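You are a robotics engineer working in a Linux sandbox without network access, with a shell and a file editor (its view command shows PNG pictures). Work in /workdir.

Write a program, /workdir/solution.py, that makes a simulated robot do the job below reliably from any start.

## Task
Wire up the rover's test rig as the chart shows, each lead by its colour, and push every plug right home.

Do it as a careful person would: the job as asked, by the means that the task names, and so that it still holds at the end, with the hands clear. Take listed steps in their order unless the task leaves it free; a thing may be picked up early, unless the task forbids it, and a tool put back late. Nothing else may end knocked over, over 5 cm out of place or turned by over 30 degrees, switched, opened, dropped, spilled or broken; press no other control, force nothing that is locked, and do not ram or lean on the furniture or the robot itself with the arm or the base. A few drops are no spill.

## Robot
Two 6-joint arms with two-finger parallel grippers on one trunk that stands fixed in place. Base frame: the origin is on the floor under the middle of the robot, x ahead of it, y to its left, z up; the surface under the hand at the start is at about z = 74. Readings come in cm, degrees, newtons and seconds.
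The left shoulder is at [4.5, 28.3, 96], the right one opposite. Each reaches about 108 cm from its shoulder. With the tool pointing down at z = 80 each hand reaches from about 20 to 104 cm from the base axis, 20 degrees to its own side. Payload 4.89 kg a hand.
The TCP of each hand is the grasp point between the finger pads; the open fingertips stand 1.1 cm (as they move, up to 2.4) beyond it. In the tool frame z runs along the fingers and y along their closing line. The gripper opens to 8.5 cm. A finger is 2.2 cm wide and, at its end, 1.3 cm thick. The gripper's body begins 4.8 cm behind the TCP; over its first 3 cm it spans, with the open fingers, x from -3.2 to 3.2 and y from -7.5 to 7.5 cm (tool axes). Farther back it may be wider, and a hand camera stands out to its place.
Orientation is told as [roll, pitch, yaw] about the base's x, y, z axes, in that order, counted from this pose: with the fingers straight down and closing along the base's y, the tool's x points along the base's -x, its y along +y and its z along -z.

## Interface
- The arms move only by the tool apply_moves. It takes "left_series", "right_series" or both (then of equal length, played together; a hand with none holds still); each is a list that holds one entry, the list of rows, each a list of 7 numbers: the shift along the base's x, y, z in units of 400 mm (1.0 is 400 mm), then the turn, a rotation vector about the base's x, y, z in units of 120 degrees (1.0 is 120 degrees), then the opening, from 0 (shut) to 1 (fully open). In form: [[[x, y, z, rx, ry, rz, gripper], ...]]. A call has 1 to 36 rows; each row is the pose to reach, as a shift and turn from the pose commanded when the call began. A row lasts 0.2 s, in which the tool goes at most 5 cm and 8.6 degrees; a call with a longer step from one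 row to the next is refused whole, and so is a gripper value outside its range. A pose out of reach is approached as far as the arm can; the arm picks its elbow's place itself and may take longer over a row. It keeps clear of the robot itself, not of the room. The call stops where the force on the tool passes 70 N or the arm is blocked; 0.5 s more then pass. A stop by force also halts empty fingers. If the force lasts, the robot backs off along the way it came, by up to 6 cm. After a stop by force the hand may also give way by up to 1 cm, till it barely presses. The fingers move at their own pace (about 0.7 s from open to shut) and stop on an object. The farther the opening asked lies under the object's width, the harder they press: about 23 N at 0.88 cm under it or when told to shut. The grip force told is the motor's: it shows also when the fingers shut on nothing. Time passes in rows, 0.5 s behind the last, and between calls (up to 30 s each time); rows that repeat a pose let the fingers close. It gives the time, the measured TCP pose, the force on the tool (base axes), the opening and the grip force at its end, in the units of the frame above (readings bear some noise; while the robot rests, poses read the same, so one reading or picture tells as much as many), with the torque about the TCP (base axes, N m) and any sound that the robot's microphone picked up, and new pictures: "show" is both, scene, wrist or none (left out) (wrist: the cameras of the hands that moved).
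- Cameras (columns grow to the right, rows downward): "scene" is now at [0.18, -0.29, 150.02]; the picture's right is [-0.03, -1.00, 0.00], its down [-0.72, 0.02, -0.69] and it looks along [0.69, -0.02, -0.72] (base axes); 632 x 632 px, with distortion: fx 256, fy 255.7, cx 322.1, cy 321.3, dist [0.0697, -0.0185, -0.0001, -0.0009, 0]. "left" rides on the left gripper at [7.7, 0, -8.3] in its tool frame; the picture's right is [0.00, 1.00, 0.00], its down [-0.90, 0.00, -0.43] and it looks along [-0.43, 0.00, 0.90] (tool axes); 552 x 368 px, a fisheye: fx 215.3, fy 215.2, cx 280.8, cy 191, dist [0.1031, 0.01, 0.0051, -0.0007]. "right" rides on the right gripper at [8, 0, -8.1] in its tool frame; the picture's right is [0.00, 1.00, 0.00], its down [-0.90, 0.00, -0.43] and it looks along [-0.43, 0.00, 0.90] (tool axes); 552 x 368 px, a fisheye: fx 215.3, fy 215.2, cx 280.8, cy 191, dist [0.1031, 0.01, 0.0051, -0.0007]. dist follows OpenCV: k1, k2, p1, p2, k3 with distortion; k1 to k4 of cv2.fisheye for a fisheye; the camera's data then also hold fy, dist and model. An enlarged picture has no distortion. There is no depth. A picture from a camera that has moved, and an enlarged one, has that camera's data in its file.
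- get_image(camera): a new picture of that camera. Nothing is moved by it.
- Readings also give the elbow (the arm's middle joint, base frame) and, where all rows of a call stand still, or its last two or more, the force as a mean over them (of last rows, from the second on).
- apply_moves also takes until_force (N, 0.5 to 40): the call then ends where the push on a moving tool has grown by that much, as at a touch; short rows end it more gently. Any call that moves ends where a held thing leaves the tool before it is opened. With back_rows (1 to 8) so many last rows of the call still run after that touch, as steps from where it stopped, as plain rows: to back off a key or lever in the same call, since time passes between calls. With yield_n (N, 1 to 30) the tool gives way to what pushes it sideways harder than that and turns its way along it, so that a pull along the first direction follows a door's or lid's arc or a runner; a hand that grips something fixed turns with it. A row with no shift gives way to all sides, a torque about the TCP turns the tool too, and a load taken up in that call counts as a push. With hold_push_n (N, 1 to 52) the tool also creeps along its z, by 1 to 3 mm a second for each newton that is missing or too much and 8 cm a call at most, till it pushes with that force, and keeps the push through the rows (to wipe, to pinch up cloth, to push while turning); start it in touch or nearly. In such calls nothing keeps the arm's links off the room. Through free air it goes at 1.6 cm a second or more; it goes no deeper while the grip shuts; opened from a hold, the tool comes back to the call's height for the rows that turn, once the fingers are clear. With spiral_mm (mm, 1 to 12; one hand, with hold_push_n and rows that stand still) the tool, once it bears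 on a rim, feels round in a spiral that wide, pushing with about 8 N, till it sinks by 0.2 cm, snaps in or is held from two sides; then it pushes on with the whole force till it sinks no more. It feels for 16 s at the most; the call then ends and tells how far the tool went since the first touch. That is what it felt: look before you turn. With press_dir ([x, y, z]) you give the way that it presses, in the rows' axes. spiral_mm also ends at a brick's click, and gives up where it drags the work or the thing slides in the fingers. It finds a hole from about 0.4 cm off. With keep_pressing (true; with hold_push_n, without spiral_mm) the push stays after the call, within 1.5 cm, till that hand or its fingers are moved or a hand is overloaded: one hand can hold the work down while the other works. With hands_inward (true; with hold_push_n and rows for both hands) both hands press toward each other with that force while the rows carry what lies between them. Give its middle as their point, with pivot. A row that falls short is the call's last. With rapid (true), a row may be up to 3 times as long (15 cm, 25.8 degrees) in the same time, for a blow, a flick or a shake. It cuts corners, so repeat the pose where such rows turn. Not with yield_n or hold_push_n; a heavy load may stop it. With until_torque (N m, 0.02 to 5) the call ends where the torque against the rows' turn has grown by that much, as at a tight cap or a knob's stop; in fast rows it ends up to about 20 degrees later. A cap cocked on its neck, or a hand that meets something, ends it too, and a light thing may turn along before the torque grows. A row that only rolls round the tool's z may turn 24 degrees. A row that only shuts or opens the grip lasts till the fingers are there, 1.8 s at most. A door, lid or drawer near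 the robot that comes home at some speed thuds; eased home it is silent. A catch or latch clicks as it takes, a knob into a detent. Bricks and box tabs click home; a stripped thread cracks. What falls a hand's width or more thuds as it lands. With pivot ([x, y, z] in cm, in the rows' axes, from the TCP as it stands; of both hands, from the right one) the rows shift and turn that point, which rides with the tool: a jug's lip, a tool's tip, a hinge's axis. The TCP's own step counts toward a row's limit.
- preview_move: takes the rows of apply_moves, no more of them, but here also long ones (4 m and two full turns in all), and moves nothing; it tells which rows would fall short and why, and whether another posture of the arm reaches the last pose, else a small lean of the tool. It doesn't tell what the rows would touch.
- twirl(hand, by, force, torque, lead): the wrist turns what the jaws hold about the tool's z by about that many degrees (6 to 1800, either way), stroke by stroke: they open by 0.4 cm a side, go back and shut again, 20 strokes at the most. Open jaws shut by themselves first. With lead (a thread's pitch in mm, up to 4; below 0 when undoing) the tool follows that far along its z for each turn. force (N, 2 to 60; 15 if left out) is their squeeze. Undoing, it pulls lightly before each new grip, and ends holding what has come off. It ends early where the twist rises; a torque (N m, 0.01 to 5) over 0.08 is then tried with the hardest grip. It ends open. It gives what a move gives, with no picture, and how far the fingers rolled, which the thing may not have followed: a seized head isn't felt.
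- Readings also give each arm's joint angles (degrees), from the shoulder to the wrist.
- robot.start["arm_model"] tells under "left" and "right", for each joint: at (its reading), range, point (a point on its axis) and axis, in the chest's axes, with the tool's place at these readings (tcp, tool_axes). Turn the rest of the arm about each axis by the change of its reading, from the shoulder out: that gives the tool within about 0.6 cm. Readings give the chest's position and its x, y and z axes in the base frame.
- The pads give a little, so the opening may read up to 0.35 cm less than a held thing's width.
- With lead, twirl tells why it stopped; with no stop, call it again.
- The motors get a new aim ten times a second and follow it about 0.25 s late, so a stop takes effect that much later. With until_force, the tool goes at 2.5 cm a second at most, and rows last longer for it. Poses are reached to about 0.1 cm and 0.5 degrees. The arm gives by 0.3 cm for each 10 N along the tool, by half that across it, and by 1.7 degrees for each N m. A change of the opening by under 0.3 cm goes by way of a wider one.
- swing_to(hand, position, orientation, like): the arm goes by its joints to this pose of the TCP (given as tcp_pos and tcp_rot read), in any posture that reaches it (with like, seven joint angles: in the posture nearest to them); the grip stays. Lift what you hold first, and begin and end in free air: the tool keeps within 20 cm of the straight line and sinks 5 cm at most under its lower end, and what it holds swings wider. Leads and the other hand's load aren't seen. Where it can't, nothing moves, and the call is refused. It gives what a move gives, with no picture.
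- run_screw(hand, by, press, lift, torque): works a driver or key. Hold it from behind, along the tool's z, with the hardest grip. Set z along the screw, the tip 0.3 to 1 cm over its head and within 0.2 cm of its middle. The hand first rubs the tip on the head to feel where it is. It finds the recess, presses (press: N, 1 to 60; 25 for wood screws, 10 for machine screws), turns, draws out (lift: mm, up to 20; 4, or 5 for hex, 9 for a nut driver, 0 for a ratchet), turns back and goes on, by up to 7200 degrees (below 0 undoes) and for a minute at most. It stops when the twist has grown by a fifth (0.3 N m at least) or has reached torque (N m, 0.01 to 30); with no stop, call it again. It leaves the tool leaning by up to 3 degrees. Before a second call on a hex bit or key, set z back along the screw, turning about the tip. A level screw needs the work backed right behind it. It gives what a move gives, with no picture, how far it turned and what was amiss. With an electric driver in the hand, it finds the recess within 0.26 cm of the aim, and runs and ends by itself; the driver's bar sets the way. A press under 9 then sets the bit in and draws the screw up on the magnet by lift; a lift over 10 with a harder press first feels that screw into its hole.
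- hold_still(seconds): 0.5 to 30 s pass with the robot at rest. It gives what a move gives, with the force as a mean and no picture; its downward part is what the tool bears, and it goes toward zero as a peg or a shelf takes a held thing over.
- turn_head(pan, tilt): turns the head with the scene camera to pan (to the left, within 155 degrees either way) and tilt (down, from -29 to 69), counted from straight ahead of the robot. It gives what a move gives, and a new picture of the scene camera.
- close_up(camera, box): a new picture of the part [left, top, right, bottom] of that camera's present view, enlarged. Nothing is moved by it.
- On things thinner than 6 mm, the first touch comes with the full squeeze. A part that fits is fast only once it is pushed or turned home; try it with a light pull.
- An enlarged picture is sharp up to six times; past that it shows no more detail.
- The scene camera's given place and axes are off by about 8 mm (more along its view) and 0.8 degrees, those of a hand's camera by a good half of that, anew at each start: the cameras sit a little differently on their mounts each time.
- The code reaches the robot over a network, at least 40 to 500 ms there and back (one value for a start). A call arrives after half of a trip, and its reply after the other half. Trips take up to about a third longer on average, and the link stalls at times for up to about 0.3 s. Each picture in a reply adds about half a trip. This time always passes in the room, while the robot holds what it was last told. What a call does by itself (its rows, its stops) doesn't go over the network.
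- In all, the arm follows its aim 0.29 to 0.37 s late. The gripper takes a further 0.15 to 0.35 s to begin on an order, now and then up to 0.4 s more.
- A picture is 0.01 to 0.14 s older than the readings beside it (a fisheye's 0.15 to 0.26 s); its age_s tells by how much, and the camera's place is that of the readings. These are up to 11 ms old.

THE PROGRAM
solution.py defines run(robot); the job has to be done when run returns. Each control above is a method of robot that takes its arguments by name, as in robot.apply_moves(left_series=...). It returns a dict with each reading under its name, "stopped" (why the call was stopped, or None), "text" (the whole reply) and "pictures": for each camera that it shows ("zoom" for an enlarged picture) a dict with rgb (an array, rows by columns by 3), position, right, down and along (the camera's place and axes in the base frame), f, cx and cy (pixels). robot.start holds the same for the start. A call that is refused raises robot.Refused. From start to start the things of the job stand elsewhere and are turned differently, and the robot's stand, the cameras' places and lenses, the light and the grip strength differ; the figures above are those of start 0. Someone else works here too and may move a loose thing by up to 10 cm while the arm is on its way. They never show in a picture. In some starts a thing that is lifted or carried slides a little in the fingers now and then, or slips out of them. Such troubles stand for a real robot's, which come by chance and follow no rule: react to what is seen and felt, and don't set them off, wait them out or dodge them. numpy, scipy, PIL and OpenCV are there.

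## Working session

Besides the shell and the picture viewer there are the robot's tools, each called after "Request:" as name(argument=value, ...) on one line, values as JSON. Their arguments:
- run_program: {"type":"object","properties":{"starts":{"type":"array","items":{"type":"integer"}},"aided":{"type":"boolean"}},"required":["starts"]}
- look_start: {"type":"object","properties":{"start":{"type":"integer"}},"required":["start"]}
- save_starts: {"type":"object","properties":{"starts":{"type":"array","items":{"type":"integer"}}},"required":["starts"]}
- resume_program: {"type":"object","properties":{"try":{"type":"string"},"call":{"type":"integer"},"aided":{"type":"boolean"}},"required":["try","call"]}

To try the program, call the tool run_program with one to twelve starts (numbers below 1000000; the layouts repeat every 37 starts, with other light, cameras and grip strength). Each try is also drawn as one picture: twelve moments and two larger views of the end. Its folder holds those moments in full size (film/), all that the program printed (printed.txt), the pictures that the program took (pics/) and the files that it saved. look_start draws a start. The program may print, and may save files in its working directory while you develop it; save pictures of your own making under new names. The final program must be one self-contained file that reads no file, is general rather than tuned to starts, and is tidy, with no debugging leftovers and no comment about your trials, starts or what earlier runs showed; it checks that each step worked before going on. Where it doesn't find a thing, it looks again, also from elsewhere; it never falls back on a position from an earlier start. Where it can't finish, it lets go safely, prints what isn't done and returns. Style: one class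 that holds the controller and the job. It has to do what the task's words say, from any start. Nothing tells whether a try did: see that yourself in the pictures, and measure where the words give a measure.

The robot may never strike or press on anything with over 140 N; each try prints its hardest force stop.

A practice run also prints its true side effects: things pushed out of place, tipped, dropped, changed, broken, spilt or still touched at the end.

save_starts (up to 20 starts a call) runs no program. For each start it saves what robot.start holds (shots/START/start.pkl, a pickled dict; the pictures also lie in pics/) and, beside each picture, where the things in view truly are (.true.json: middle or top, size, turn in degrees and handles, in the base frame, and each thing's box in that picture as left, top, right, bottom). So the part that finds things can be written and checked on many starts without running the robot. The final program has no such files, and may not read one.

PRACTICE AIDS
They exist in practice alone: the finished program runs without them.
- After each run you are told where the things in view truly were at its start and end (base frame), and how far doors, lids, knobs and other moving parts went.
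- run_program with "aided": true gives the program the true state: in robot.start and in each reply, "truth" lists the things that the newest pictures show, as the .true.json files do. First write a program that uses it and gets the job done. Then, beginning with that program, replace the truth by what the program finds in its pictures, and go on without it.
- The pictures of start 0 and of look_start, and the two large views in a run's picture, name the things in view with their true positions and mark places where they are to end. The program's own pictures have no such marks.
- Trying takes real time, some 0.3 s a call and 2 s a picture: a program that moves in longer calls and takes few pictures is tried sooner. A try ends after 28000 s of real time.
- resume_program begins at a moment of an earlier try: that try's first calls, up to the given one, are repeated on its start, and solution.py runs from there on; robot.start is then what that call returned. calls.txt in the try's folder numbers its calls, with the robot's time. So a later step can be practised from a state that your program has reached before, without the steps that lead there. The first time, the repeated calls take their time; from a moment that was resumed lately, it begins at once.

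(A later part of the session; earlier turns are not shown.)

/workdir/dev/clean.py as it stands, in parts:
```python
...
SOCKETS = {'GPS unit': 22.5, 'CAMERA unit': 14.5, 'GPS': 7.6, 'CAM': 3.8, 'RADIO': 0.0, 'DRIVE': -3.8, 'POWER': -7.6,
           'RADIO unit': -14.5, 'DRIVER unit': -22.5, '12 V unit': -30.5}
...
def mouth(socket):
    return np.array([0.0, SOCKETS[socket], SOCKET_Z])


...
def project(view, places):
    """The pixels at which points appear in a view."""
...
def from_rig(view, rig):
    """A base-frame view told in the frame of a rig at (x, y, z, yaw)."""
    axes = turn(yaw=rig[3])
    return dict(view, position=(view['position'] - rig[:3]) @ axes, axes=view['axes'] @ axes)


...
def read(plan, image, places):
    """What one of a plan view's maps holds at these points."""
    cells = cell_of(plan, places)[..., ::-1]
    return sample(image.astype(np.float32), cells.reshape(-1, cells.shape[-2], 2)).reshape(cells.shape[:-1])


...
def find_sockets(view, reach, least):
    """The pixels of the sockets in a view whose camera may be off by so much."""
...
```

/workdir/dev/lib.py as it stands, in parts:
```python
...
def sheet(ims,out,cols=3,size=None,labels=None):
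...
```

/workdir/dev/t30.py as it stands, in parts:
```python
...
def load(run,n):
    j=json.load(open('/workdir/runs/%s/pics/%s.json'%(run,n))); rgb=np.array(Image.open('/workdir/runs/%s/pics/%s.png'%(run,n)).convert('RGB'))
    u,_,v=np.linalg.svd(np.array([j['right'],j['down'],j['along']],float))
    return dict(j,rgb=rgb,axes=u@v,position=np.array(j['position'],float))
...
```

Request:
run_program(starts=[222,223,224,226,227,229,230,232,234,237,240,241], aided=true)

```text
start 222: the program ran to its end; ended at 131 s after 62 calls; force stops 0; side effects: none; picture: runs/029_start222/film.png
truly, at the start (base frame, cm): white lead middle [64.0, 4.8, 74.3]; white plug middle [75.2, 10.8, 74.6], turned -75.0 degrees; white plug middle [76.7, 5.4, 74.6], turned -75.0 degrees; blue lead middle [58.8, 17.6, 74.3]; blue plug middle [70.7, 22.2, 74.6], turned -82.0 degrees; blue plug middle [71.5, 16.6, 74.6], turned -82.0 degrees; yellow lead middle [62.9, -18.2, 74.3]; yellow plug middle [74.4, -12.3, 74.6], turned -76.0 degrees; yellow plug middle [75.8, -17.8, 74.6], turned -76.0 degrees; green lead middle [63.9, -5.0, 74.3]; green plug middle [75.9, -0.1, 74.6], turned -81.0 degrees; green plug middle [76.9, -5.7, 74.6], turned -81.0 degrees; red lead middle [64.9, -31.2, 74.3]; red plug middle [75.4, -24.0, 74.6], turned -68.0 degrees; red plug middle [77.5, -29.2, 74.6], turned -68.0 degrees
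truly, at the end (base frame, cm): white lead middle [64.0, 4.8, 74.3]; white plug middle [75.2, 10.8, 74.6], turned -75.0 degrees; white plug middle [76.7, 5.4, 74.6], turned -75.0 degrees; blue lead middle [58.8, 17.6, 74.3]; blue plug middle [70.7, 22.2, 74.6], turned -82.0 degrees; blue plug middle [71.5, 16.6, 74.6], turned -82.0 degrees; yellow lead middle [62.9, -18.2, 74.3]; yellow plug middle [74.4, -12.3, 74.6], turned -76.0 degrees; yellow plug middle [75.8, -17.8, 74.6], turned -76.0 degrees; green lead middle [63.9, -5.0, 74.3]; green plug middle [75.9, -0.1, 74.6], turned -81.0 degrees; green plug middle [76.9, -5.7, 74.6], turned -81.0 degrees; red lead middle [64.9, -31.2, 74.3]; red plug middle [75.4, -24.0, 74.6], turned -68.0 degrees; red plug middle [77.5, -29.2, 74.6], turned -68.0 degrees
stress False throw False
The rig was not found.
Not done: white lead in GPS unit, blue lead in CAMERA unit, white lead in GPS, blue lead in CAM, yellow lead in RADIO, green lead in DRIVE, red lead in POWER, yellow lead in RADIO unit, green lead in DRIVER unit, red lead in 12 V unit
t=130 []

start 223: the program ran to its end; ended at 877 s after 411 calls; force stops 0; side effects: none; picture: runs/029_start223/film.png
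truly, at the start (base frame, cm): white lead middle [61.3, 9.3, 74.3]; white plug middle [73.9, 11.3, 74.6], turned -93.0 degrees; white plug middle [73.6, 5.7, 74.6], turned -93.0 degrees; blue lead middle [57.8, 27.3, 74.3]; blue plug middle [70.5, 28.7, 74.6], turned -97.0 degrees; blue plug middle [69.9, 23.1, 74.6], turned -97.0 degrees; yellow lead middle [55.4, -13.8, 74.3]; yellow plug middle [68.2, -12.5, 74.6], turned -97.0 degrees; yellow plug middle [67.5, -18.1, 74.6], turned -97.0 degrees; green lead middle [58.6, -1.9, 74.3]; green plug middle [71.5, -1.2, 74.6], turned -100.0 degrees; green plug middle [70.6, -6.8, 74.6], turned -100.0 degrees; red lead middle [54.7, -22.2, 74.3]; red plug middle [67.4, -22.4, 74.6], turned -104.0 degrees; red plug middle [66.1, -27.9, 74.6], turned -104.0 degrees
truly, at the end (base frame, cm): white lead middle [66.1, 15.0, 75.3]; white plug middle [77.9, 24.0, 76.8], turned -90.0 degrees; white plug middle [77.9, 9.1, 76.8], turned -90.0 degrees; blue lead middle [65.9, 12.0, 75.4]; blue plug middle [78.0, 16.0, 76.8], turned -90.0 degrees; blue plug middle [78.0, 5.3, 76.8], turned -90.0 degrees; yellow lead middle [66.1, -6.6, 75.3]; yellow plug middle [78.1, 1.5, 76.8], turned -90.0 degrees; yellow plug middle [78.1, -13.0, 76.8], turned -90.0 degrees; green lead middle [66.6, -9.9, 75.3]; green plug middle [78.1, -2.3, 76.8], turned -90.0 degrees; green plug middle [78.1, -21.0, 76.8], turned -90.0 degrees; red lead middle [66.8, -17.5, 75.5]; red plug middle [78.0, -6.1, 76.8], turned -90.0 degrees; red plug middle [78.0, -29.0, 76.8], turned -90.0 degrees
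stress False throw False
All ten plugs are home.
t=876 []

start 224: the program ran to its end; ended at 900 s after 433 calls; force stops 0; side effects: none; picture: runs/029_start224/film.png
truly, at the start (base frame, cm): white lead middle [60.7, 11.8, 74.3]; white plug middle [73.4, 11.4, 74.6], turned -105.0 degrees; white plug middle [72.0, 5.9, 74.6], turned -105.0 degrees; blue lead middle [56.9, 19.9, 74.3]; blue plug middle [69.1, 23.6, 74.6], turned -86.0 degrees; blue plug middle [69.5, 18.0, 74.6], turned -86.0 degrees; yellow lead middle [59.5, -15.7, 74.3]; yellow plug middle [71.4, -13.6, 74.6], turned -80.0 degrees; yellow plug middle [72.4, -19.1, 74.6], turned -80.0 degrees; green lead middle [57.5, 0.1, 74.3]; green plug middle [70.1, -3.0, 74.6], turned -116.0 degrees; green plug middle [67.6, -8.0, 74.6], turned -116.0 degrees; red lead middle [55.1, -27.9, 74.3]; red plug middle [65.3, -20.1, 74.7], turned -66.0 degrees; red plug middle [67.7, -25.2, 74.6], turned -65.0 degrees
truly, at the end (base frame, cm): white lead middle [66.3, 14.6, 75.3]; white plug middle [77.9, 24.0, 76.8], turned -90.0 degrees; white plug middle [77.9, 9.1, 76.8], turned -90.0 degrees; blue lead middle [65.8, 11.6, 75.4]; blue plug middle [77.9, 16.0, 76.8], turned -90.0 degrees; blue plug middle [77.9, 5.3, 76.8], turned -90.0 degrees; yellow lead middle [66.3, -4.3, 75.2]; yellow plug middle [78.1, 1.5, 76.8], turned -90.0 degrees; yellow plug middle [78.1, -13.0, 76.8], turned -90.0 degrees; green lead middle [66.3, -11.6, 75.4]; green plug middle [78.1, -2.3, 76.8], turned -90.0 degrees; green plug middle [78.1, -21.0, 76.8], turned -90.0 degrees; red lead middle [66.9, -17.5, 75.4]; red plug middle [78.0, -6.1, 76.8], turned -90.0 degrees; red plug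 middle [78.0, -29.0, 76.8], turned -90.0 degrees
stress False throw False
All ten plugs are home.
t=899 []

start 226: the program ran to its end; ended at 974 s after 474 calls; force stops 0; side effects: none; picture: runs/029_start226/film.png
truly, at the start (base frame, cm): white lead middle [58.2, 8.3, 74.4]; white plug middle [68.2, 15.9, 74.6], turned -69.0 degrees; white plug middle [70.8, 11.0, 74.6], turned -67.0 degrees; blue lead middle [62.2, 27.9, 74.3]; blue plug middle [74.4, 31.9, 74.6], turned -84.0 degrees; blue plug middle [74.9, 26.3, 74.6], turned -84.0 degrees; yellow lead middle [58.0, -14.8, 74.3]; yellow plug middle [69.3, -8.6, 74.6], turned -74.0 degrees; yellow plug middle [70.9, -14.0, 74.6], turned -74.0 degrees; green lead middle [56.7, 3.3, 74.4]; green plug middle [69.6, 3.0, 74.6], turned -102.0 degrees; green plug middle [68.3, -2.5, 74.6], turned -105.0 degrees; red lead middle [62.3, -28.7, 74.3]; red plug middle [73.2, -22.1, 74.6], turned -72.0 degrees; red plug middle [75.0, -27.4, 74.6], turned -72.0 degrees
truly, at the end (base frame, cm): white lead middle [66.2, 19.7, 75.3]; white plug middle [77.9, 29.0, 76.8], turned -90.0 degrees; white plug middle [77.9, 14.1, 76.8], turned -90.0 degrees; blue lead middle [65.8, 16.7, 75.4]; blue plug middle [77.9, 21.0, 76.8], turned -90.0 degrees; blue plug middle [77.9, 10.3, 76.8], turned -90.0 degrees; yellow lead middle [66.2, -1.9, 75.3]; yellow plug middle [78.1, 6.5, 76.8], turned -90.0 degrees; yellow plug middle [78.1, -8.0, 76.8], turned -89.0 degrees; green lead middle [66.6, -5.5, 75.4]; green plug middle [78.1, 2.7, 76.8], turned -90.0 degrees; green plug middle [78.1, -16.0, 76.8], turned -90.0 degrees; red lead middle [66.8, -12.5, 75.4]; red plug middle [78.0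, -1.1, 76.8], turned -90.0 degrees; red plug middle [78.0, -24.0, 76.8], turned -90.0 degrees
stress False throw False
All ten plugs are home.
t=974 []

start 227: the program ran to its end; ended at 985 s after 440 calls; force stops 0; side effects: none; picture: runs/029_start227/film.png
truly, at the start (base frame, cm): white lead middle [58.2, 18.3, 74.4]; white plug middle [70.6, 21.3, 74.6], turned -86.0 degrees; white plug middle [70.6, 15.8, 74.7], turned -90.0 degrees; blue lead middle [58.6, 30.9, 74.3]; blue plug middle [71.4, 31.3, 74.6], turned -101.0 degrees; blue plug middle [70.3, 25.8, 74.6], turned -101.0 degrees; yellow lead middle [63.8, -7.7, 74.3]; yellow plug middle [73.9, 0.2, 74.6], turned -65.0 degrees; yellow plug middle [76.3, -4.8, 74.6], turned -65.0 degrees; green lead middle [60.8, 13.9, 74.3]; green plug middle [73.8, 11.0, 74.6], turned -117.0 degrees; green plug middle [70.5, 6.1, 74.6], turned -107.0 degrees; red lead middle [60.5, -19.9, 74.3]; red plug middle [72.7, -16.3, 74.6], turned -86.0 degrees; red plug middle [73.1, -21.8, 74.6], turned -86.0 degrees
truly, at the end (base frame, cm): white lead middle [66.4, 24.2, 75.2]; white plug middle [77.9, 34.0, 76.8], turned -90.0 degrees; white plug middle [77.9, 19.1, 76.8], turned -90.0 degrees; blue lead middle [65.8, 21.5, 75.4]; blue plug middle [77.9, 26.0, 76.8], turned -90.0 degrees; blue plug middle [77.9, 15.3, 76.8], turned -90.0 degrees; yellow lead middle [66.3, 3.0, 75.3]; yellow plug middle [78.1, 11.5, 76.8], turned -90.0 degrees; yellow plug middle [78.1, -3.0, 76.8], turned -90.0 degrees; green lead middle [66.4, -0.9, 75.3]; green plug middle [78.1, 7.7, 76.8], turned -90.0 degrees; green plug middle [78.1, -11.0, 76.8], turned -90.0 degrees; red lead middle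 [66.8, -7.4, 75.3]; red plug middle [78.0, 3.9, 76.8], turned -90.0 degrees; red plug middle [78.0, -19.0, 76.8], turned -90.0 degrees
stress False throw False
All ten plugs are home.
t=985 []

start 229: the program ran to its end; ended at 1034 s after 490 calls; force stops 0; side effects: none; picture: runs/029_start229/film.png
truly, at the start (base frame, cm): white lead middle [71.2, 21.1, 74.3]; white plug middle [83.9, 20.9, 74.6], turned -103.0 degrees; white plug middle [82.6, 15.5, 74.6], turned -103.0 degrees; blue lead middle [63.0, 25.7, 74.4]; blue plug middle [75.8, 25.7, 74.6], turned -103.0 degrees; blue plug middle [74.5, 20.2, 74.6], turned -104.0 degrees; yellow lead middle [63.0, -8.5, 74.3]; yellow plug middle [75.6, -2.3, 74.6], turned -67.0 degrees; yellow plug middle [73.4, -5.7, 74.6], turned -52.0 degrees; green lead middle [72.6, 3.3, 74.3]; green plug middle [84.4, 2.9, 74.6], turned -89.0 degrees; green plug middle [84.5, -2.7, 74.6], turned -89.0 degrees; red lead middle [72.1, -15.8, 74.3]; red plug middle [84.8, -14.1, 74.6], turned -95.0 degrees; red plug middle [84.1, -19.5, 74.6], turned -100.0 degrees
truly, at the end (base frame, cm): white lead middle [76.0, 26.7, 75.4]; white plug middle [88.0, 34.0, 76.8], turned -90.0 degrees; white plug middle [87.9, 19.1, 76.8], turned -90.0 degrees; blue lead middle [75.7, 20.1, 75.3]; blue plug middle [87.9, 26.0, 76.8], turned -90.0 degrees; blue plug middle [87.9, 15.3, 76.8], turned -90.0 degrees; yellow lead middle [76.0, 3.6, 75.3]; yellow plug middle [88.1, 11.5, 76.8], turned -90.0 degrees; yellow plug middle [88.1, -3.0, 76.8], turned -90.0 degrees; green lead middle [77.0, 1.0, 75.3]; green plug middle [88.1, 7.7, 76.8], turned -90.0 degrees; green plug middle [88.1, -11.0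, 76.8], turned -90.0 degrees; red lead middle [76.8, -7.4, 75.5]; red plug middle [88.0, 3.9, 76.8], turned -90.0 degrees; red plug middle [87.9, -19.0, 76.9], turned -90.0 degrees
stress False throw False
All ten plugs are home.
t=1034 ['CAM']

start 230: the program ran to its end; ended at 980 s after 460 calls; force stops 0; side effects: none; picture: runs/029_start230/film.png
truly, at the start (base frame, cm): white lead middle [60.3, 21.9, 74.3]; white plug middle [73.1, 22.1, 74.6], turned -101.0 degrees; white plug middle [72.0, 16.6, 74.6], turned -101.0 degrees; blue lead middle [60.9, 33.6, 74.3]; blue plug middle [73.6, 32.1, 74.6], turned -109.0 degrees; blue plug middle [71.8, 26.8, 74.6], turned -109.0 degrees; yellow lead middle [62.0, 2.3, 74.3]; yellow plug middle [74.5, -1.1, 74.6], turned -118.0 degrees; yellow plug middle [71.9, -6.1, 74.6], turned -118.0 degrees; green lead middle [59.2, 10.7, 74.3]; green plug middle [72.2, 10.3, 74.6], turned -104.0 degrees; green plug middle [70.8, 4.9, 74.6], turned -104.0 degrees; red lead middle [58.3, -15.6, 74.3]; red plug middle [71.1, -16.4, 74.6], turned -106.0 degrees; red plug middle [69.5, -21.8, 74.6], turned -106.0 degrees
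truly, at the end (base frame, cm): white lead middle [66.2, 24.7, 75.2]; white plug middle [77.9, 34.0, 76.7], turned -90.0 degrees; white plug middle [77.9, 19.1, 76.8], turned -90.0 degrees; blue lead middle [65.8, 21.8, 75.5]; blue plug middle [77.9, 26.0, 76.8], turned -90.0 degrees; blue plug middle [77.9, 15.3, 76.8], turned -90.0 degrees; yellow lead middle [65.9, 4.4, 75.3]; yellow plug middle [78.1, 11.5, 76.8], turned -90.0 degrees; yellow plug middle [78.1, -3.0, 76.8], turned -90.0 degrees; green lead middle [66.3, -1.8, 75.2]; green plug middle [78.1, 7.7, 76.8], turned -90.0 degrees; green plug middle [78.1, -11.0, 76.8], turned -90.0 degrees; red lead middle [66.8, -7.5, 75.6]; red plug middle [78.0, 3.9, 76.8], turned -90.0 degrees; red plug middle [78.0, -19.0, 76.9], turned -90.0 degrees
stress False throw False
All ten plugs are home.
t=979 []

start 232: the program ran to its end; ended at 1132 s after 484 calls; force stops 0; side effects: none; picture: runs/029_start232/film.png
truly, at the start (base frame, cm): white lead middle [68.9, -4.4, 74.3]; white plug middle [79.8, 2.1, 74.6], turned -72.0 degrees; white plug middle [81.6, -3.2, 74.6], turned -72.0 degrees; blue lead middle [68.9, 17.5, 74.3]; blue plug middle [81.5, 19.2, 74.6], turned -95.0 degrees; blue plug middle [81.0, 13.7, 74.6], turned -95.0 degrees; yellow lead middle [60.9, -12.2, 74.3]; yellow plug middle [73.8, -13.2, 74.6], turned -107.0 degrees; yellow plug middle [72.1, -18.6, 74.7], turned -107.0 degrees; green lead middle [72.7, -18.5, 74.3]; green plug middle [85.2, -15.1, 74.6], turned -87.0 degrees; green plug middle [85.4, -20.7, 74.6], turned -87.0 degrees; red lead middle [59.8, -30.7, 74.2]; red plug middle [71.4, -25.3, 74.6], turned -77.0 degrees; red plug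 middle [72.6, -30.7, 74.6], turned -77.0 degrees
truly, at the end (base frame, cm): white lead middle [77.9, 2.6, 75.5]; white plug middle [87.9, 14.0, 76.8], turned -90.0 degrees; white plug middle [87.9, -0.9, 76.8], turned -90.0 degrees; blue lead middle [75.7, 0.7, 75.2]; blue plug middle [87.9, 6.0, 76.8], turned -90.0 degrees; blue plug middle [87.9, -4.7, 76.8], turned -90.0 degrees; yellow lead middle [76.0, -15.4, 75.3]; yellow plug middle [88.1, -8.5, 76.8], turned -90.0 degrees; yellow plug middle [88.1, -23.0, 76.8], turned -90.0 degrees; green lead middle [76.4, -22.2, 75.3]; green plug middle [88.1, -12.3, 76.8], turned -90.0 degrees; green plug middle [88.1, -31.0, 76.8], turned -90.0 degrees; red lead middle [76.8, -27.3, 75.4]; red plug middle [88.0, -16.1, 76.8], turned -90.0 degrees; red plug middle [87.9, -39.0, 76.7], turned -90.0 degrees
stress False throw False
All ten plugs are home.
t=1132 ['CAM']

start 234: the program ran to its end; ended at 982 s after 436 calls; force stops 0; side effects: none; picture: runs/029_start234/film.png
truly, at the start (base frame, cm): white lead middle [57.0, -2.4, 74.3]; white plug middle [66.4, 6.5, 74.6], turned -59.0 degrees; white plug middle [68.8, 1.4, 74.6], turned -61.0 degrees; blue lead middle [54.5, 19.6, 74.3]; blue plug middle [67.2, 20.1, 74.6], turned -100.0 degrees; blue plug middle [66.2, 14.6, 74.6], turned -100.0 degrees; yellow lead middle [56.8, -23.6, 74.4]; yellow plug middle [67.1, -15.8, 74.6], turned -68.0 degrees; yellow plug middle [69.3, -20.8, 74.6], turned -70.0 degrees; green lead middle [60.1, -9.5, 74.4]; green plug middle [72.0, -4.0, 74.6], turned -73.0 degrees; green plug middle [72.8, -9.5, 74.6], turned -80.0 degrees; red lead middle [56.3, -27.5, 74.5]; red plug middle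 [69.1, -28.4, 74.6], turned -106.0 degrees; red plug middle [67.3, -33.8, 74.6], turned -102.0 degrees
truly, at the end (base frame, cm): white lead middle [66.3, 9.7, 75.3]; white plug middle [77.9, 19.0, 76.8], turned -90.0 degrees; white plug middle [77.9, 4.1, 76.8], turned -90.0 degrees; blue lead middle [65.8, 6.6, 75.4]; blue plug middle [77.9, 11.0, 76.8], turned -90.0 degrees; blue plug middle [77.9, 0.3, 76.8], turned -90.0 degrees; yellow lead middle [67.8, -15.3, 75.4]; yellow plug middle [78.1, -3.5, 76.8], turned -90.0 degrees; yellow plug middle [78.1, -18.0, 76.8], turned -90.0 degrees; green lead middle [66.5, -15.6, 75.4]; green plug middle [78.2, -7.3, 76.8], turned -90.0 degrees; green plug middle [78.2, -26.0, 76.8], turned -90.0 degrees; red lead middle [67.3, -20.8, 75.7]; red plug middle [78.0, -11.1, 76.8], turned -90.0 degrees; red plug middle [78.0, -34.0, 76.8], turned -90.0 degrees
stress False throw False
All ten plugs are home.
t=982 []

start 237: the program ran to its end; ended at 1077 s after 443 calls; force stops 0; side effects: none; picture: runs/029_start237/film.png
truly, at the start (base frame, cm): white lead middle [54.4, 0.9, 74.3]; white plug middle [66.7, -1.5, 74.6], turned -111.0 degrees; white plug middle [65.1, -6.1, 74.6], turned -112.0 degrees; blue lead middle [60.1, 8.4, 74.3]; blue plug middle [72.0, 12.1, 74.6], turned -85.0 degrees; blue plug middle [73.1, 6.6, 74.6], turned -86.0 degrees; yellow lead middle [60.9, -24.1, 74.3]; yellow plug middle [73.8, -23.4, 74.6], turned -100.0 degrees; yellow plug middle [72.9, -28.9, 74.6], turned -100.0 degrees; green lead middle [57.1, -14.6, 74.3]; green plug middle [69.8, -12.1, 74.6], turned -91.0 degrees; green plug middle [69.7, -17.7, 74.6], turned -91.0 degrees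; red lead middle [53.3, -35.1, 74.3]; red plug middle [66.0, -34.3, 74.6], turned -99.0 degrees; red plug middle [65.2, -39.8, 74.6], turned -99.0 degrees
truly, at the end (base frame, cm): white lead middle [66.5, 4.0, 75.2]; white plug middle [77.9, 14.0, 76.7], turned -90.0 degrees; white plug middle [77.9, -0.9, 76.8], turned -90.0 degrees; blue lead middle [65.8, 1.5, 75.4]; blue plug middle [77.9, 6.0, 76.8], turned -90.0 degrees; blue plug middle [77.9, -4.7, 76.8], turned -90.0 degrees; yellow lead middle [66.1, -16.6, 75.3]; yellow plug middle [78.2, -8.5, 76.8], turned -90.0 degrees; yellow plug middle [78.2, -23.0, 76.8], turned -90.0 degrees; green lead middle [66.8, -19.5, 75.2]; green plug middle [78.2, -12.3, 76.8], turned -90.0 degrees; green plug middle [78.2, -31.0, 76.8], turned -90.0 degrees; red lead middle [66.9, -27.5, 75.4]; red plug middle [78.0, -16.1, 76.8], turned -90.0 degrees; red plug middle [78.0, -39.0, 76.8], turned -90.0 degrees
stress False throw False
All ten plugs are home.
t=1077 []

start 240: the program ran to its end; ended at 1186 s after 529 calls; force stops 0; side effects: none; picture: runs/029_start240/film.png
truly, at the start (base frame, cm): white lead middle [54.1, 16.2, 74.3]; white plug middle [66.4, 19.5, 74.6], turned -88.0 degrees; white plug middle [66.6, 13.9, 74.6], turned -88.0 degrees; blue lead middle [55.9, 33.8, 74.3]; blue plug middle [68.3, 36.6, 74.6], turned -90.0 degrees; blue plug middle [68.3, 31.0, 74.6], turned -90.0 degrees; yellow lead middle [52.8, -9.2, 74.3]; yellow plug middle [64.2, -3.3, 74.6], turned -75.0 degrees; yellow plug middle [65.7, -8.7, 74.6], turned -75.0 degrees; green lead middle [56.6, 6.7, 74.3]; green plug middle [69.3, 9.1, 74.6], turned -91.0 degrees; green plug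 middle [69.1, 3.5, 74.6], turned -91.0 degrees; red lead middle [57.1, -18.4, 74.3]; red plug middle [68.9, -13.5, 74.6], turned -80.0 degrees; red plug middle [69.9, -19.0, 74.6], turned -80.0 degrees; wiring chart middle [98.3, 17.8, 87.3], turned -91.0 degrees
truly, at the end (base frame, cm): white lead middle [61.2, 24.8, 75.3]; white plug middle [72.9, 34.0, 76.8], turned -90.0 degrees; white plug middle [72.9, 19.1, 76.8], turned -90.0 degrees; blue lead middle [60.8, 21.7, 75.4]; blue plug middle [72.9, 26.0, 76.8], turned -90.0 degrees; blue plug middle [72.9, 15.3, 76.8], turned -90.0 degrees; yellow lead middle [61.2, 3.1, 75.3]; yellow plug middle [73.1, 11.5, 76.8], turned -90.0 degrees; yellow plug middle [73.1, -3.0, 76.8], turned -90.0 degrees; green lead middle [61.6, -0.4, 75.4]; green plug middle [73.1, 7.7, 76.8], turned -90.0 degrees; green plug middle [73.1, -11.0, 76.8], turned -90.0 degrees; red lead middle [61.9, -7.5, 75.4]; red plug middle [73.0, 3.9, 76.8], turned -90.0 degrees; red plug middle [73.0, -19.0, 76.8], turned -90.0 degrees
stress False throw False
All ten plugs are home.
t=1185 []

start 241: the program ran to its end; ended at 967 s after 449 calls; force stops 0; side effects: none; picture: runs/029_start241/film.png
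truly, at the start (base frame, cm): white lead middle [61.6, 7.8, 74.3]; white plug middle [74.1, 7.9, 74.6], turned -95.0 degrees; white plug middle [73.3, 2.4, 74.6], turned -107.0 degrees; blue lead middle [61.6, 18.1, 74.3]; blue plug middle [73.4, 23.3, 74.6], turned -76.0 degrees; blue plug middle [74.3, 17.7, 74.6], turned -79.0 degrees; yellow lead middle [54.7, -17.0, 74.3]; yellow plug middle [67.6, -17.0, 74.6], turned -103.0 degrees; yellow plug middle [66.3, -22.5, 74.6], turned -103.0 degrees; green lead middle [62.7, -13.2, 74.3]; green plug middle [72.6, -11.3, 74.6], turned -58.0 degrees; green plug middle [75.6, -16.0, 74.6], turned -58.0 degrees; red lead middle [50.8, -35.1, 74.3]; red plug middle [61.2, -27.6, 74.6], turned -67.0 degrees; red plug middle [63.4, -32.7, 74.6], turned -67.0 degrees
truly, at the end (base frame, cm): white lead middle [66.2, 9.8, 75.3]; white plug middle [77.9, 19.0, 76.8], turned -90.0 degrees; white plug middle [77.9, 4.1, 76.8], turned -90.0 degrees; blue lead middle [65.8, 6.8, 75.4]; blue plug middle [77.9, 11.0, 76.8], turned -90.0 degrees; blue plug middle [77.9, 0.3, 76.8], turned -90.0 degrees; yellow lead middle [66.0, -11.1, 75.3]; yellow plug middle [78.1, -3.5, 76.8], turned -90.0 degrees; yellow plug middle [78.1, -18.0, 76.8], turned -90.0 degrees; green lead middle [67.5, -13.4, 75.3]; green plug middle [78.1, -7.3, 76.8], turned -90.0 degrees; green plug middle [78.1, -26.0, 76.8], turned -90.0 degrees; red lead middle [66.8, -22.6, 75.4]; red plug middle [78.0, -11.1, 76.8], turned -90.0 degrees; red plug middle [78.0, -34.0, 76.8], turned -90.0 degrees
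stress False throw False
All ten plugs are home.
t=967 []
```

```bash
cd /workdir/dev; cut -c1-250 ../runs/029_start222/log.txt | head -40; ls ../runs/029_start222 ../runs/029_start222/pics | head -70; cat t30.py
```

```text
   9 c5 sight left False 0 [89.5  3.  74.   0. ] {left:[0. 0. 0. 0. 0. 0.] right:[0. 0. 0. 0. 0. 0.] scene:[0. 0. 0. 0. 0. 0.]}
  13 c7 sight left False 0 [89.5  3.  74.   0. ] {left:[0. 0. 0. 0. 0. 0.] right:[0. 0. 0. 0. 0. 0.] scene:[0. 0. 0. 0. 0. 0.]}
  18 c9 sight left False 0 [89.5  3.  74.   0. ] {left:[0. 0. 0. 0. 0. 0.] right:[0. 0. 0. 0. 0. 0.] scene:[0. 0. 0. 0. 0. 0.]}
  22 c11 sight left False 0 [89.5  3.  74.   0. ] {left:[0. 0. 0. 0. 0. 0.] right:[0. 0. 0. 0. 0. 0.] scene:[0. 0. 0. 0. 0. 0.]}
  26 c13 sight left False 0 [89.5  3.  74.   0. ] {left:[0. 0. 0. 0. 0. 0.] right:[0. 0. 0. 0. 0. 0.] scene:[0. 0. 0. 0. 0. 0.]}
  30 c15 sight left False 0 [89.5  3.  74.   0. ] {left:[0. 0. 0. 0. 0. 0.] right:[0. 0. 0. 0. 0. 0.] scene:[0. 0. 0. 0. 0. 0.]}
  41 c20 sight left False 0 [89.5  3.  74.   0. ] {left:[0. 0. 0. 0. 0. 0.] right:[0. 0. 0. 0. 0. 0.] scene:[0. 0. 0. 0. 0. 0.]}
  45 c22 sight left False 0 [89.5  3.  74.   0. ] {left:[0. 0. 0. 0. 0. 0.] right:[0. 0. 0. 0. 0. 0.] scene:[0. 0. 0. 0. 0. 0.]}
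  50 c24 sight left False 0 [89.5  3.  74.   0. ] {left:[0. 0. 0. 0. 0. 0.] right:[0. 0. 0. 0. 0. 0.] scene:[0. 0. 0. 0. 0. 0.]}
  54 c26 sight left False 0 [89.5  3.  74.   0. ] {left:[0. 0. 0. 0. 0. 0.] right:[0. 0. 0. 0. 0. 0.] scene:[0. 0. 0. 0. 0. 0.]}
  58 c28 sight left False 0 [89.5  3.  74.   0. ] {left:[0. 0. 0. 0. 0. 0.] right:[0. 0. 0. 0. 0. 0.] scene:[0. 0. 0. 0. 0. 0.]}
  62 c30 sight left False 0 [89.5  3.  74.   0. ] {left:[0. 0. 0. 0. 0. 0.] right:[0. 0. 0. 0. 0. 0.] scene:[0. 0. 0. 0. 0. 0.]}
  73 c35 sight left False 0 [88.82  3.86 74.   -3.  ] {left:[0. 0. 0. 0. 0. 0.] right:[0. 0. 0. 0. 0. 0.] scene:[0. 0. 0. 0. 0. 0.]}
  77 c37 sight left False 0 [88.82  3.86 74.   -3.  ] {left:[0. 0. 0. 0. 0. 0.] right:[0. 0. 0. 0. 0. 0.] scene:[0. 0. 0. 0. 0. 0.]}
  82 c39 sight left False 0 [88.82  3.86 74.   -3.  ] {left:[0. 0. 0. 0. 0. 0.] right:[0. 0. 0. 0. 0. 0.] scene:[0. 0. 0. 0. 0. 0.]}
  86 c41 sight left False 0 [88.82  3.86 74.   -3.  ] {left:[0. 0. 0. 0. 0. 0.] right:[0. 0. 0. 0. 0. 0.] scene:[0. 0. 0. 0. 0. 0.]}
  90 c43 sight left False 0 [88.82  3.86 74.   -3.  ] {left:[0. 0. 0. 0. 0. 0.] right:[0. 0. 0. 0. 0. 0.] scene:[0. 0. 0. 0. 0. 0.]}
  94 c45 sight left False 0 [88.82  3.86 74.   -3.  ] {left:[0. 0. 0. 0. 0. 0.] right:[0. 0. 0. 0. 0. 0.] scene:[0. 0. 0. 0. 0. 0.]}
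 105 c50 sight left False 0 [89.5  2.  74.   0. ] {left:[0. 0. 0. 0. 0. 0.] right:[0. 0. 0. 0. 0. 0.] scene:[0. 0. 0. 0. 0. 0.]}
 110 c52 sight left False 0 [89.5  2.  74.   0. ] {left:[0. 0. 0. 0. 0. 0.] right:[0. 0. 0. 0. 0. 0.] scene:[0. 0. 0. 0. 0. 0.]}
 115 c54 sight left False 0 [89.5  2.  74.   0. ] {left:[0. 0. 0. 0. 0. 0.] right:[0. 0. 0. 0. 0. 0.] scene:[0. 0. 0. 0. 0. 0.]}
 119 c56 sight left False 0 [89.5  2.  74.   0. ] {left:[0. 0. 0. 0. 0. 0.] right:[0. 0. 0. 0. 0. 0.] scene:[0. 0. 0. 0. 0. 0.]}
 123 c58 sight left False 0 [89.5  2.  74.   0. ] {left:[0. 0. 0. 0. 0. 0.] right:[0. 0. 0. 0. 0. 0.] scene:[0. 0. 0. 0. 0. 0.]}
 126 c60 sight left False 0 [89.5  2.  74.   0. ] {left:[0. 0. 0. 0. 0. 0.] right:[0. 0. 0. 0. 0. 0.] scene:[0. 0. 0. 0. 0. 0.]}
 130 c62    pic 1 run
 130 c62 END {GPS unit:0 CAMERA unit:0 GPS:0 CAM:0 RADIO:0 DRIVE:0 POWER:0 RADIO unit:0 DRIVER unit:0 12 V unit:0} ((w [-14.25   8.81   0.6 ] 15 90) (w [-12.75   3.41   0.6 ] 15 90) (b [-18.75  20.21   0.6 ] 8 90) (b [-17.95  14.61   0.6 ] 8 90) (y [
../runs/029_start222:
001_run.pkl
calls.txt
film
film.png
log.txt
pics
printed.txt
solution.py

../runs/029_start222/pics:
000_left.json
000_left.png
000_right.json
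000_right.png
000_scene.json
000_scene.png
003_scene.json
003_scene.png
006_zoom.json
006_zoom.png
008_zoom.json
008_zoom.png
011_zoom.json
011_zoom.png
013_zoom.json
013_zoom.png
016_zoom.json
016_zoom.png
018_zoom.json
018_zoom.png
021_scene.json
021_scene.png
022_scene.json
022_scene.png
025_zoom.json
025_zoom.png
027_zoom.json
027_zoom.png
030_zoom.json
030_zoom.png
032_zoom.json
032_zoom.png
035_zoom.json
035_zoom.png
037_zoom.json
037_zoom.png
040_scene.json
040_scene.png
041_scene.json
041_scene.png
044_zoom.json
044_zoom.png
046_zoom.json
046_zoom.png
049_zoom.json
049_zoom.png
051_zoom.json
051_zoom.png
054_zoom.json
054_zoom.png
056_zoom.json
056_zoom.png
059_scene.json
059_scene.png
060_scene.json
060_scene.png
062_zoom.json
062_zoom.png
065_zoom.json
exec(open('/workdir/dev/tl.py').read())
import json
from PIL import Image
def load(run,n):
    j=json.load(open('/workdir/runs/%s/pics/%s.json'%(run,n))); rgb=np.array(Image.open('/workdir/runs/%s/pics/%s.png'%(run,n)).convert('RGB'))
    u,_,v=np.linalg.svd(np.array([j['right'],j['down'],j['along']],float))
    return dict(j,rgb=rgb,axes=u@v,position=np.array(j['position'],float))
if __name__=='__main__':
    rig=np.array([79.5,1.5,74,0]); ims=[]
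    for n in ('008','022','025','028','031','036'):
        v=from_rig(load('023_start113',n+'_zoom'),rig); im=v['rgb'].copy()
        f=find_sockets(v,3.2,.25); f1=find_sockets(v,1.2,.25)
        for s in SOCKETS:
            q=project(v,mouth(s)); cv2.circle(im,tuple(np.int32(np.clip(q,-999,999))),3,(255,0,255),-1)
        for s,q in f.items(): cv2.circle(im,tuple(np.int32(q)),6,(0,255,0),1)
        print(n,list(f),list(f1)); ims.append(im)
    sheet(ims,'o.png',cols=3)
```

```bash
cd /workdir/dev; cat > t35.py <<'EOF'
exec(open('/workdir/dev/t30.py').read().split("if __name__")[0])
rig=np.array([89.5,3,74,0]); ims=[]
for n in ('006','008','011','013','016','018'):
    v=from_rig(load('029_start222',n+'_zoom'),rig); im=v['rgb'].copy()
    f=find_sockets(v,3.2,.25)
    for s in SOCKETS:
        q=project(v,mouth(s)); cv2.circle(im,tuple(np.int32(np.clip(q,-999,999))),3,(255,0,255),-1)
    for s,q in f.items(): cv2.circle(im,tuple(np.int32(q)),6,(0,255,0),1)
    print(n,list(f)); ims.append(im)
v=load('029_start222','003_scene'); im=v['rgb'].copy()
for s in SOCKETS: cv2.circle(im,tuple(np.int32(project(from_rig(v,rig),mouth(s)))),1,(255,0,255),-1)
ims.append(cv2.resize(im[150:350,200:450],None,fx=2.2,fy=2.2))
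sheet(ims,'o.png',cols=4)
EOF
python3 t35.py; grep -h "sight scene" ../runs/*_start{0,37,74,111,148}/log.txt 2>/dev/null | cut -c1-220
```

```text
006 ['CAM', 'RADIO']
008 []
011 ['CAM', 'DRIVE']
013 ['CAM', 'RADIO']
016 ['CAMERA unit', 'CAM']
018 []
  52 c30 sight scene True 10 [84.49  1.51 74.   -0.03] {left:[-0.55  0.02 -0.23 -0.09 -0.04  0.76] right:[ 0.43  0.99 -0.54  0.41  0.07 -0.64] scene:[ 0.03  0.1   0.04  0.23  0.25 -0.37]}
  56 c30 sight scene True 10 [84.47  1.53 74.    0.01] {left:[-0.58 -0.16 -0.25  0.37 -0.15  0.83] right:[ 0.48  1.02 -0.56  0.28  0.12 -0.61] scene:[ 0.06  0.11  0.02  0.23  0.27 -0.33]}
  51 c30 sight scene True 9 [84.45  1.55 73.92  0.05] {left:[-0.54  0.34  0.18  0.14 -0.13 -0.07] right:[-0.3   0.59  0.02 -0.03  0.2   0.11] scene:[ 0.15 -0.06  1.52  0.01 -0.21  0.02]}
  54 c30 sight scene True 10 [84.41  1.5  73.98  0.05] {left:[-0.06 -0.45  0.3  -0.27 -0.1  -0.09] right:[-0.36  0.11  0.17  0.28 -0.23  0.24] scene:[ 0.07 -0.11 -1.01 -0.1   0.2   0.02]}
  52 c30 sight scene True 10 [84.42  1.51 73.96  0.07] {left:[-0.04 -0.47  0.32 -0.22 -0.08 -0.09] right:[-0.36  0.19  0.2   0.05 -0.25  0.26] scene:[ 0.06 -0.11 -1.   -0.1   0.21  0.03]}
  51 c30 sight scene True 10 [84.43  1.48 73.96  0.  ] {left:[-0.11 -0.43  0.31 -0.35 -0.19 -0.15] right:[-0.35  0.13  0.19  0.19 -0.11  0.2 ] scene:[ 0.05 -0.11 -1.   -0.1   0.18 -0.01]}
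```

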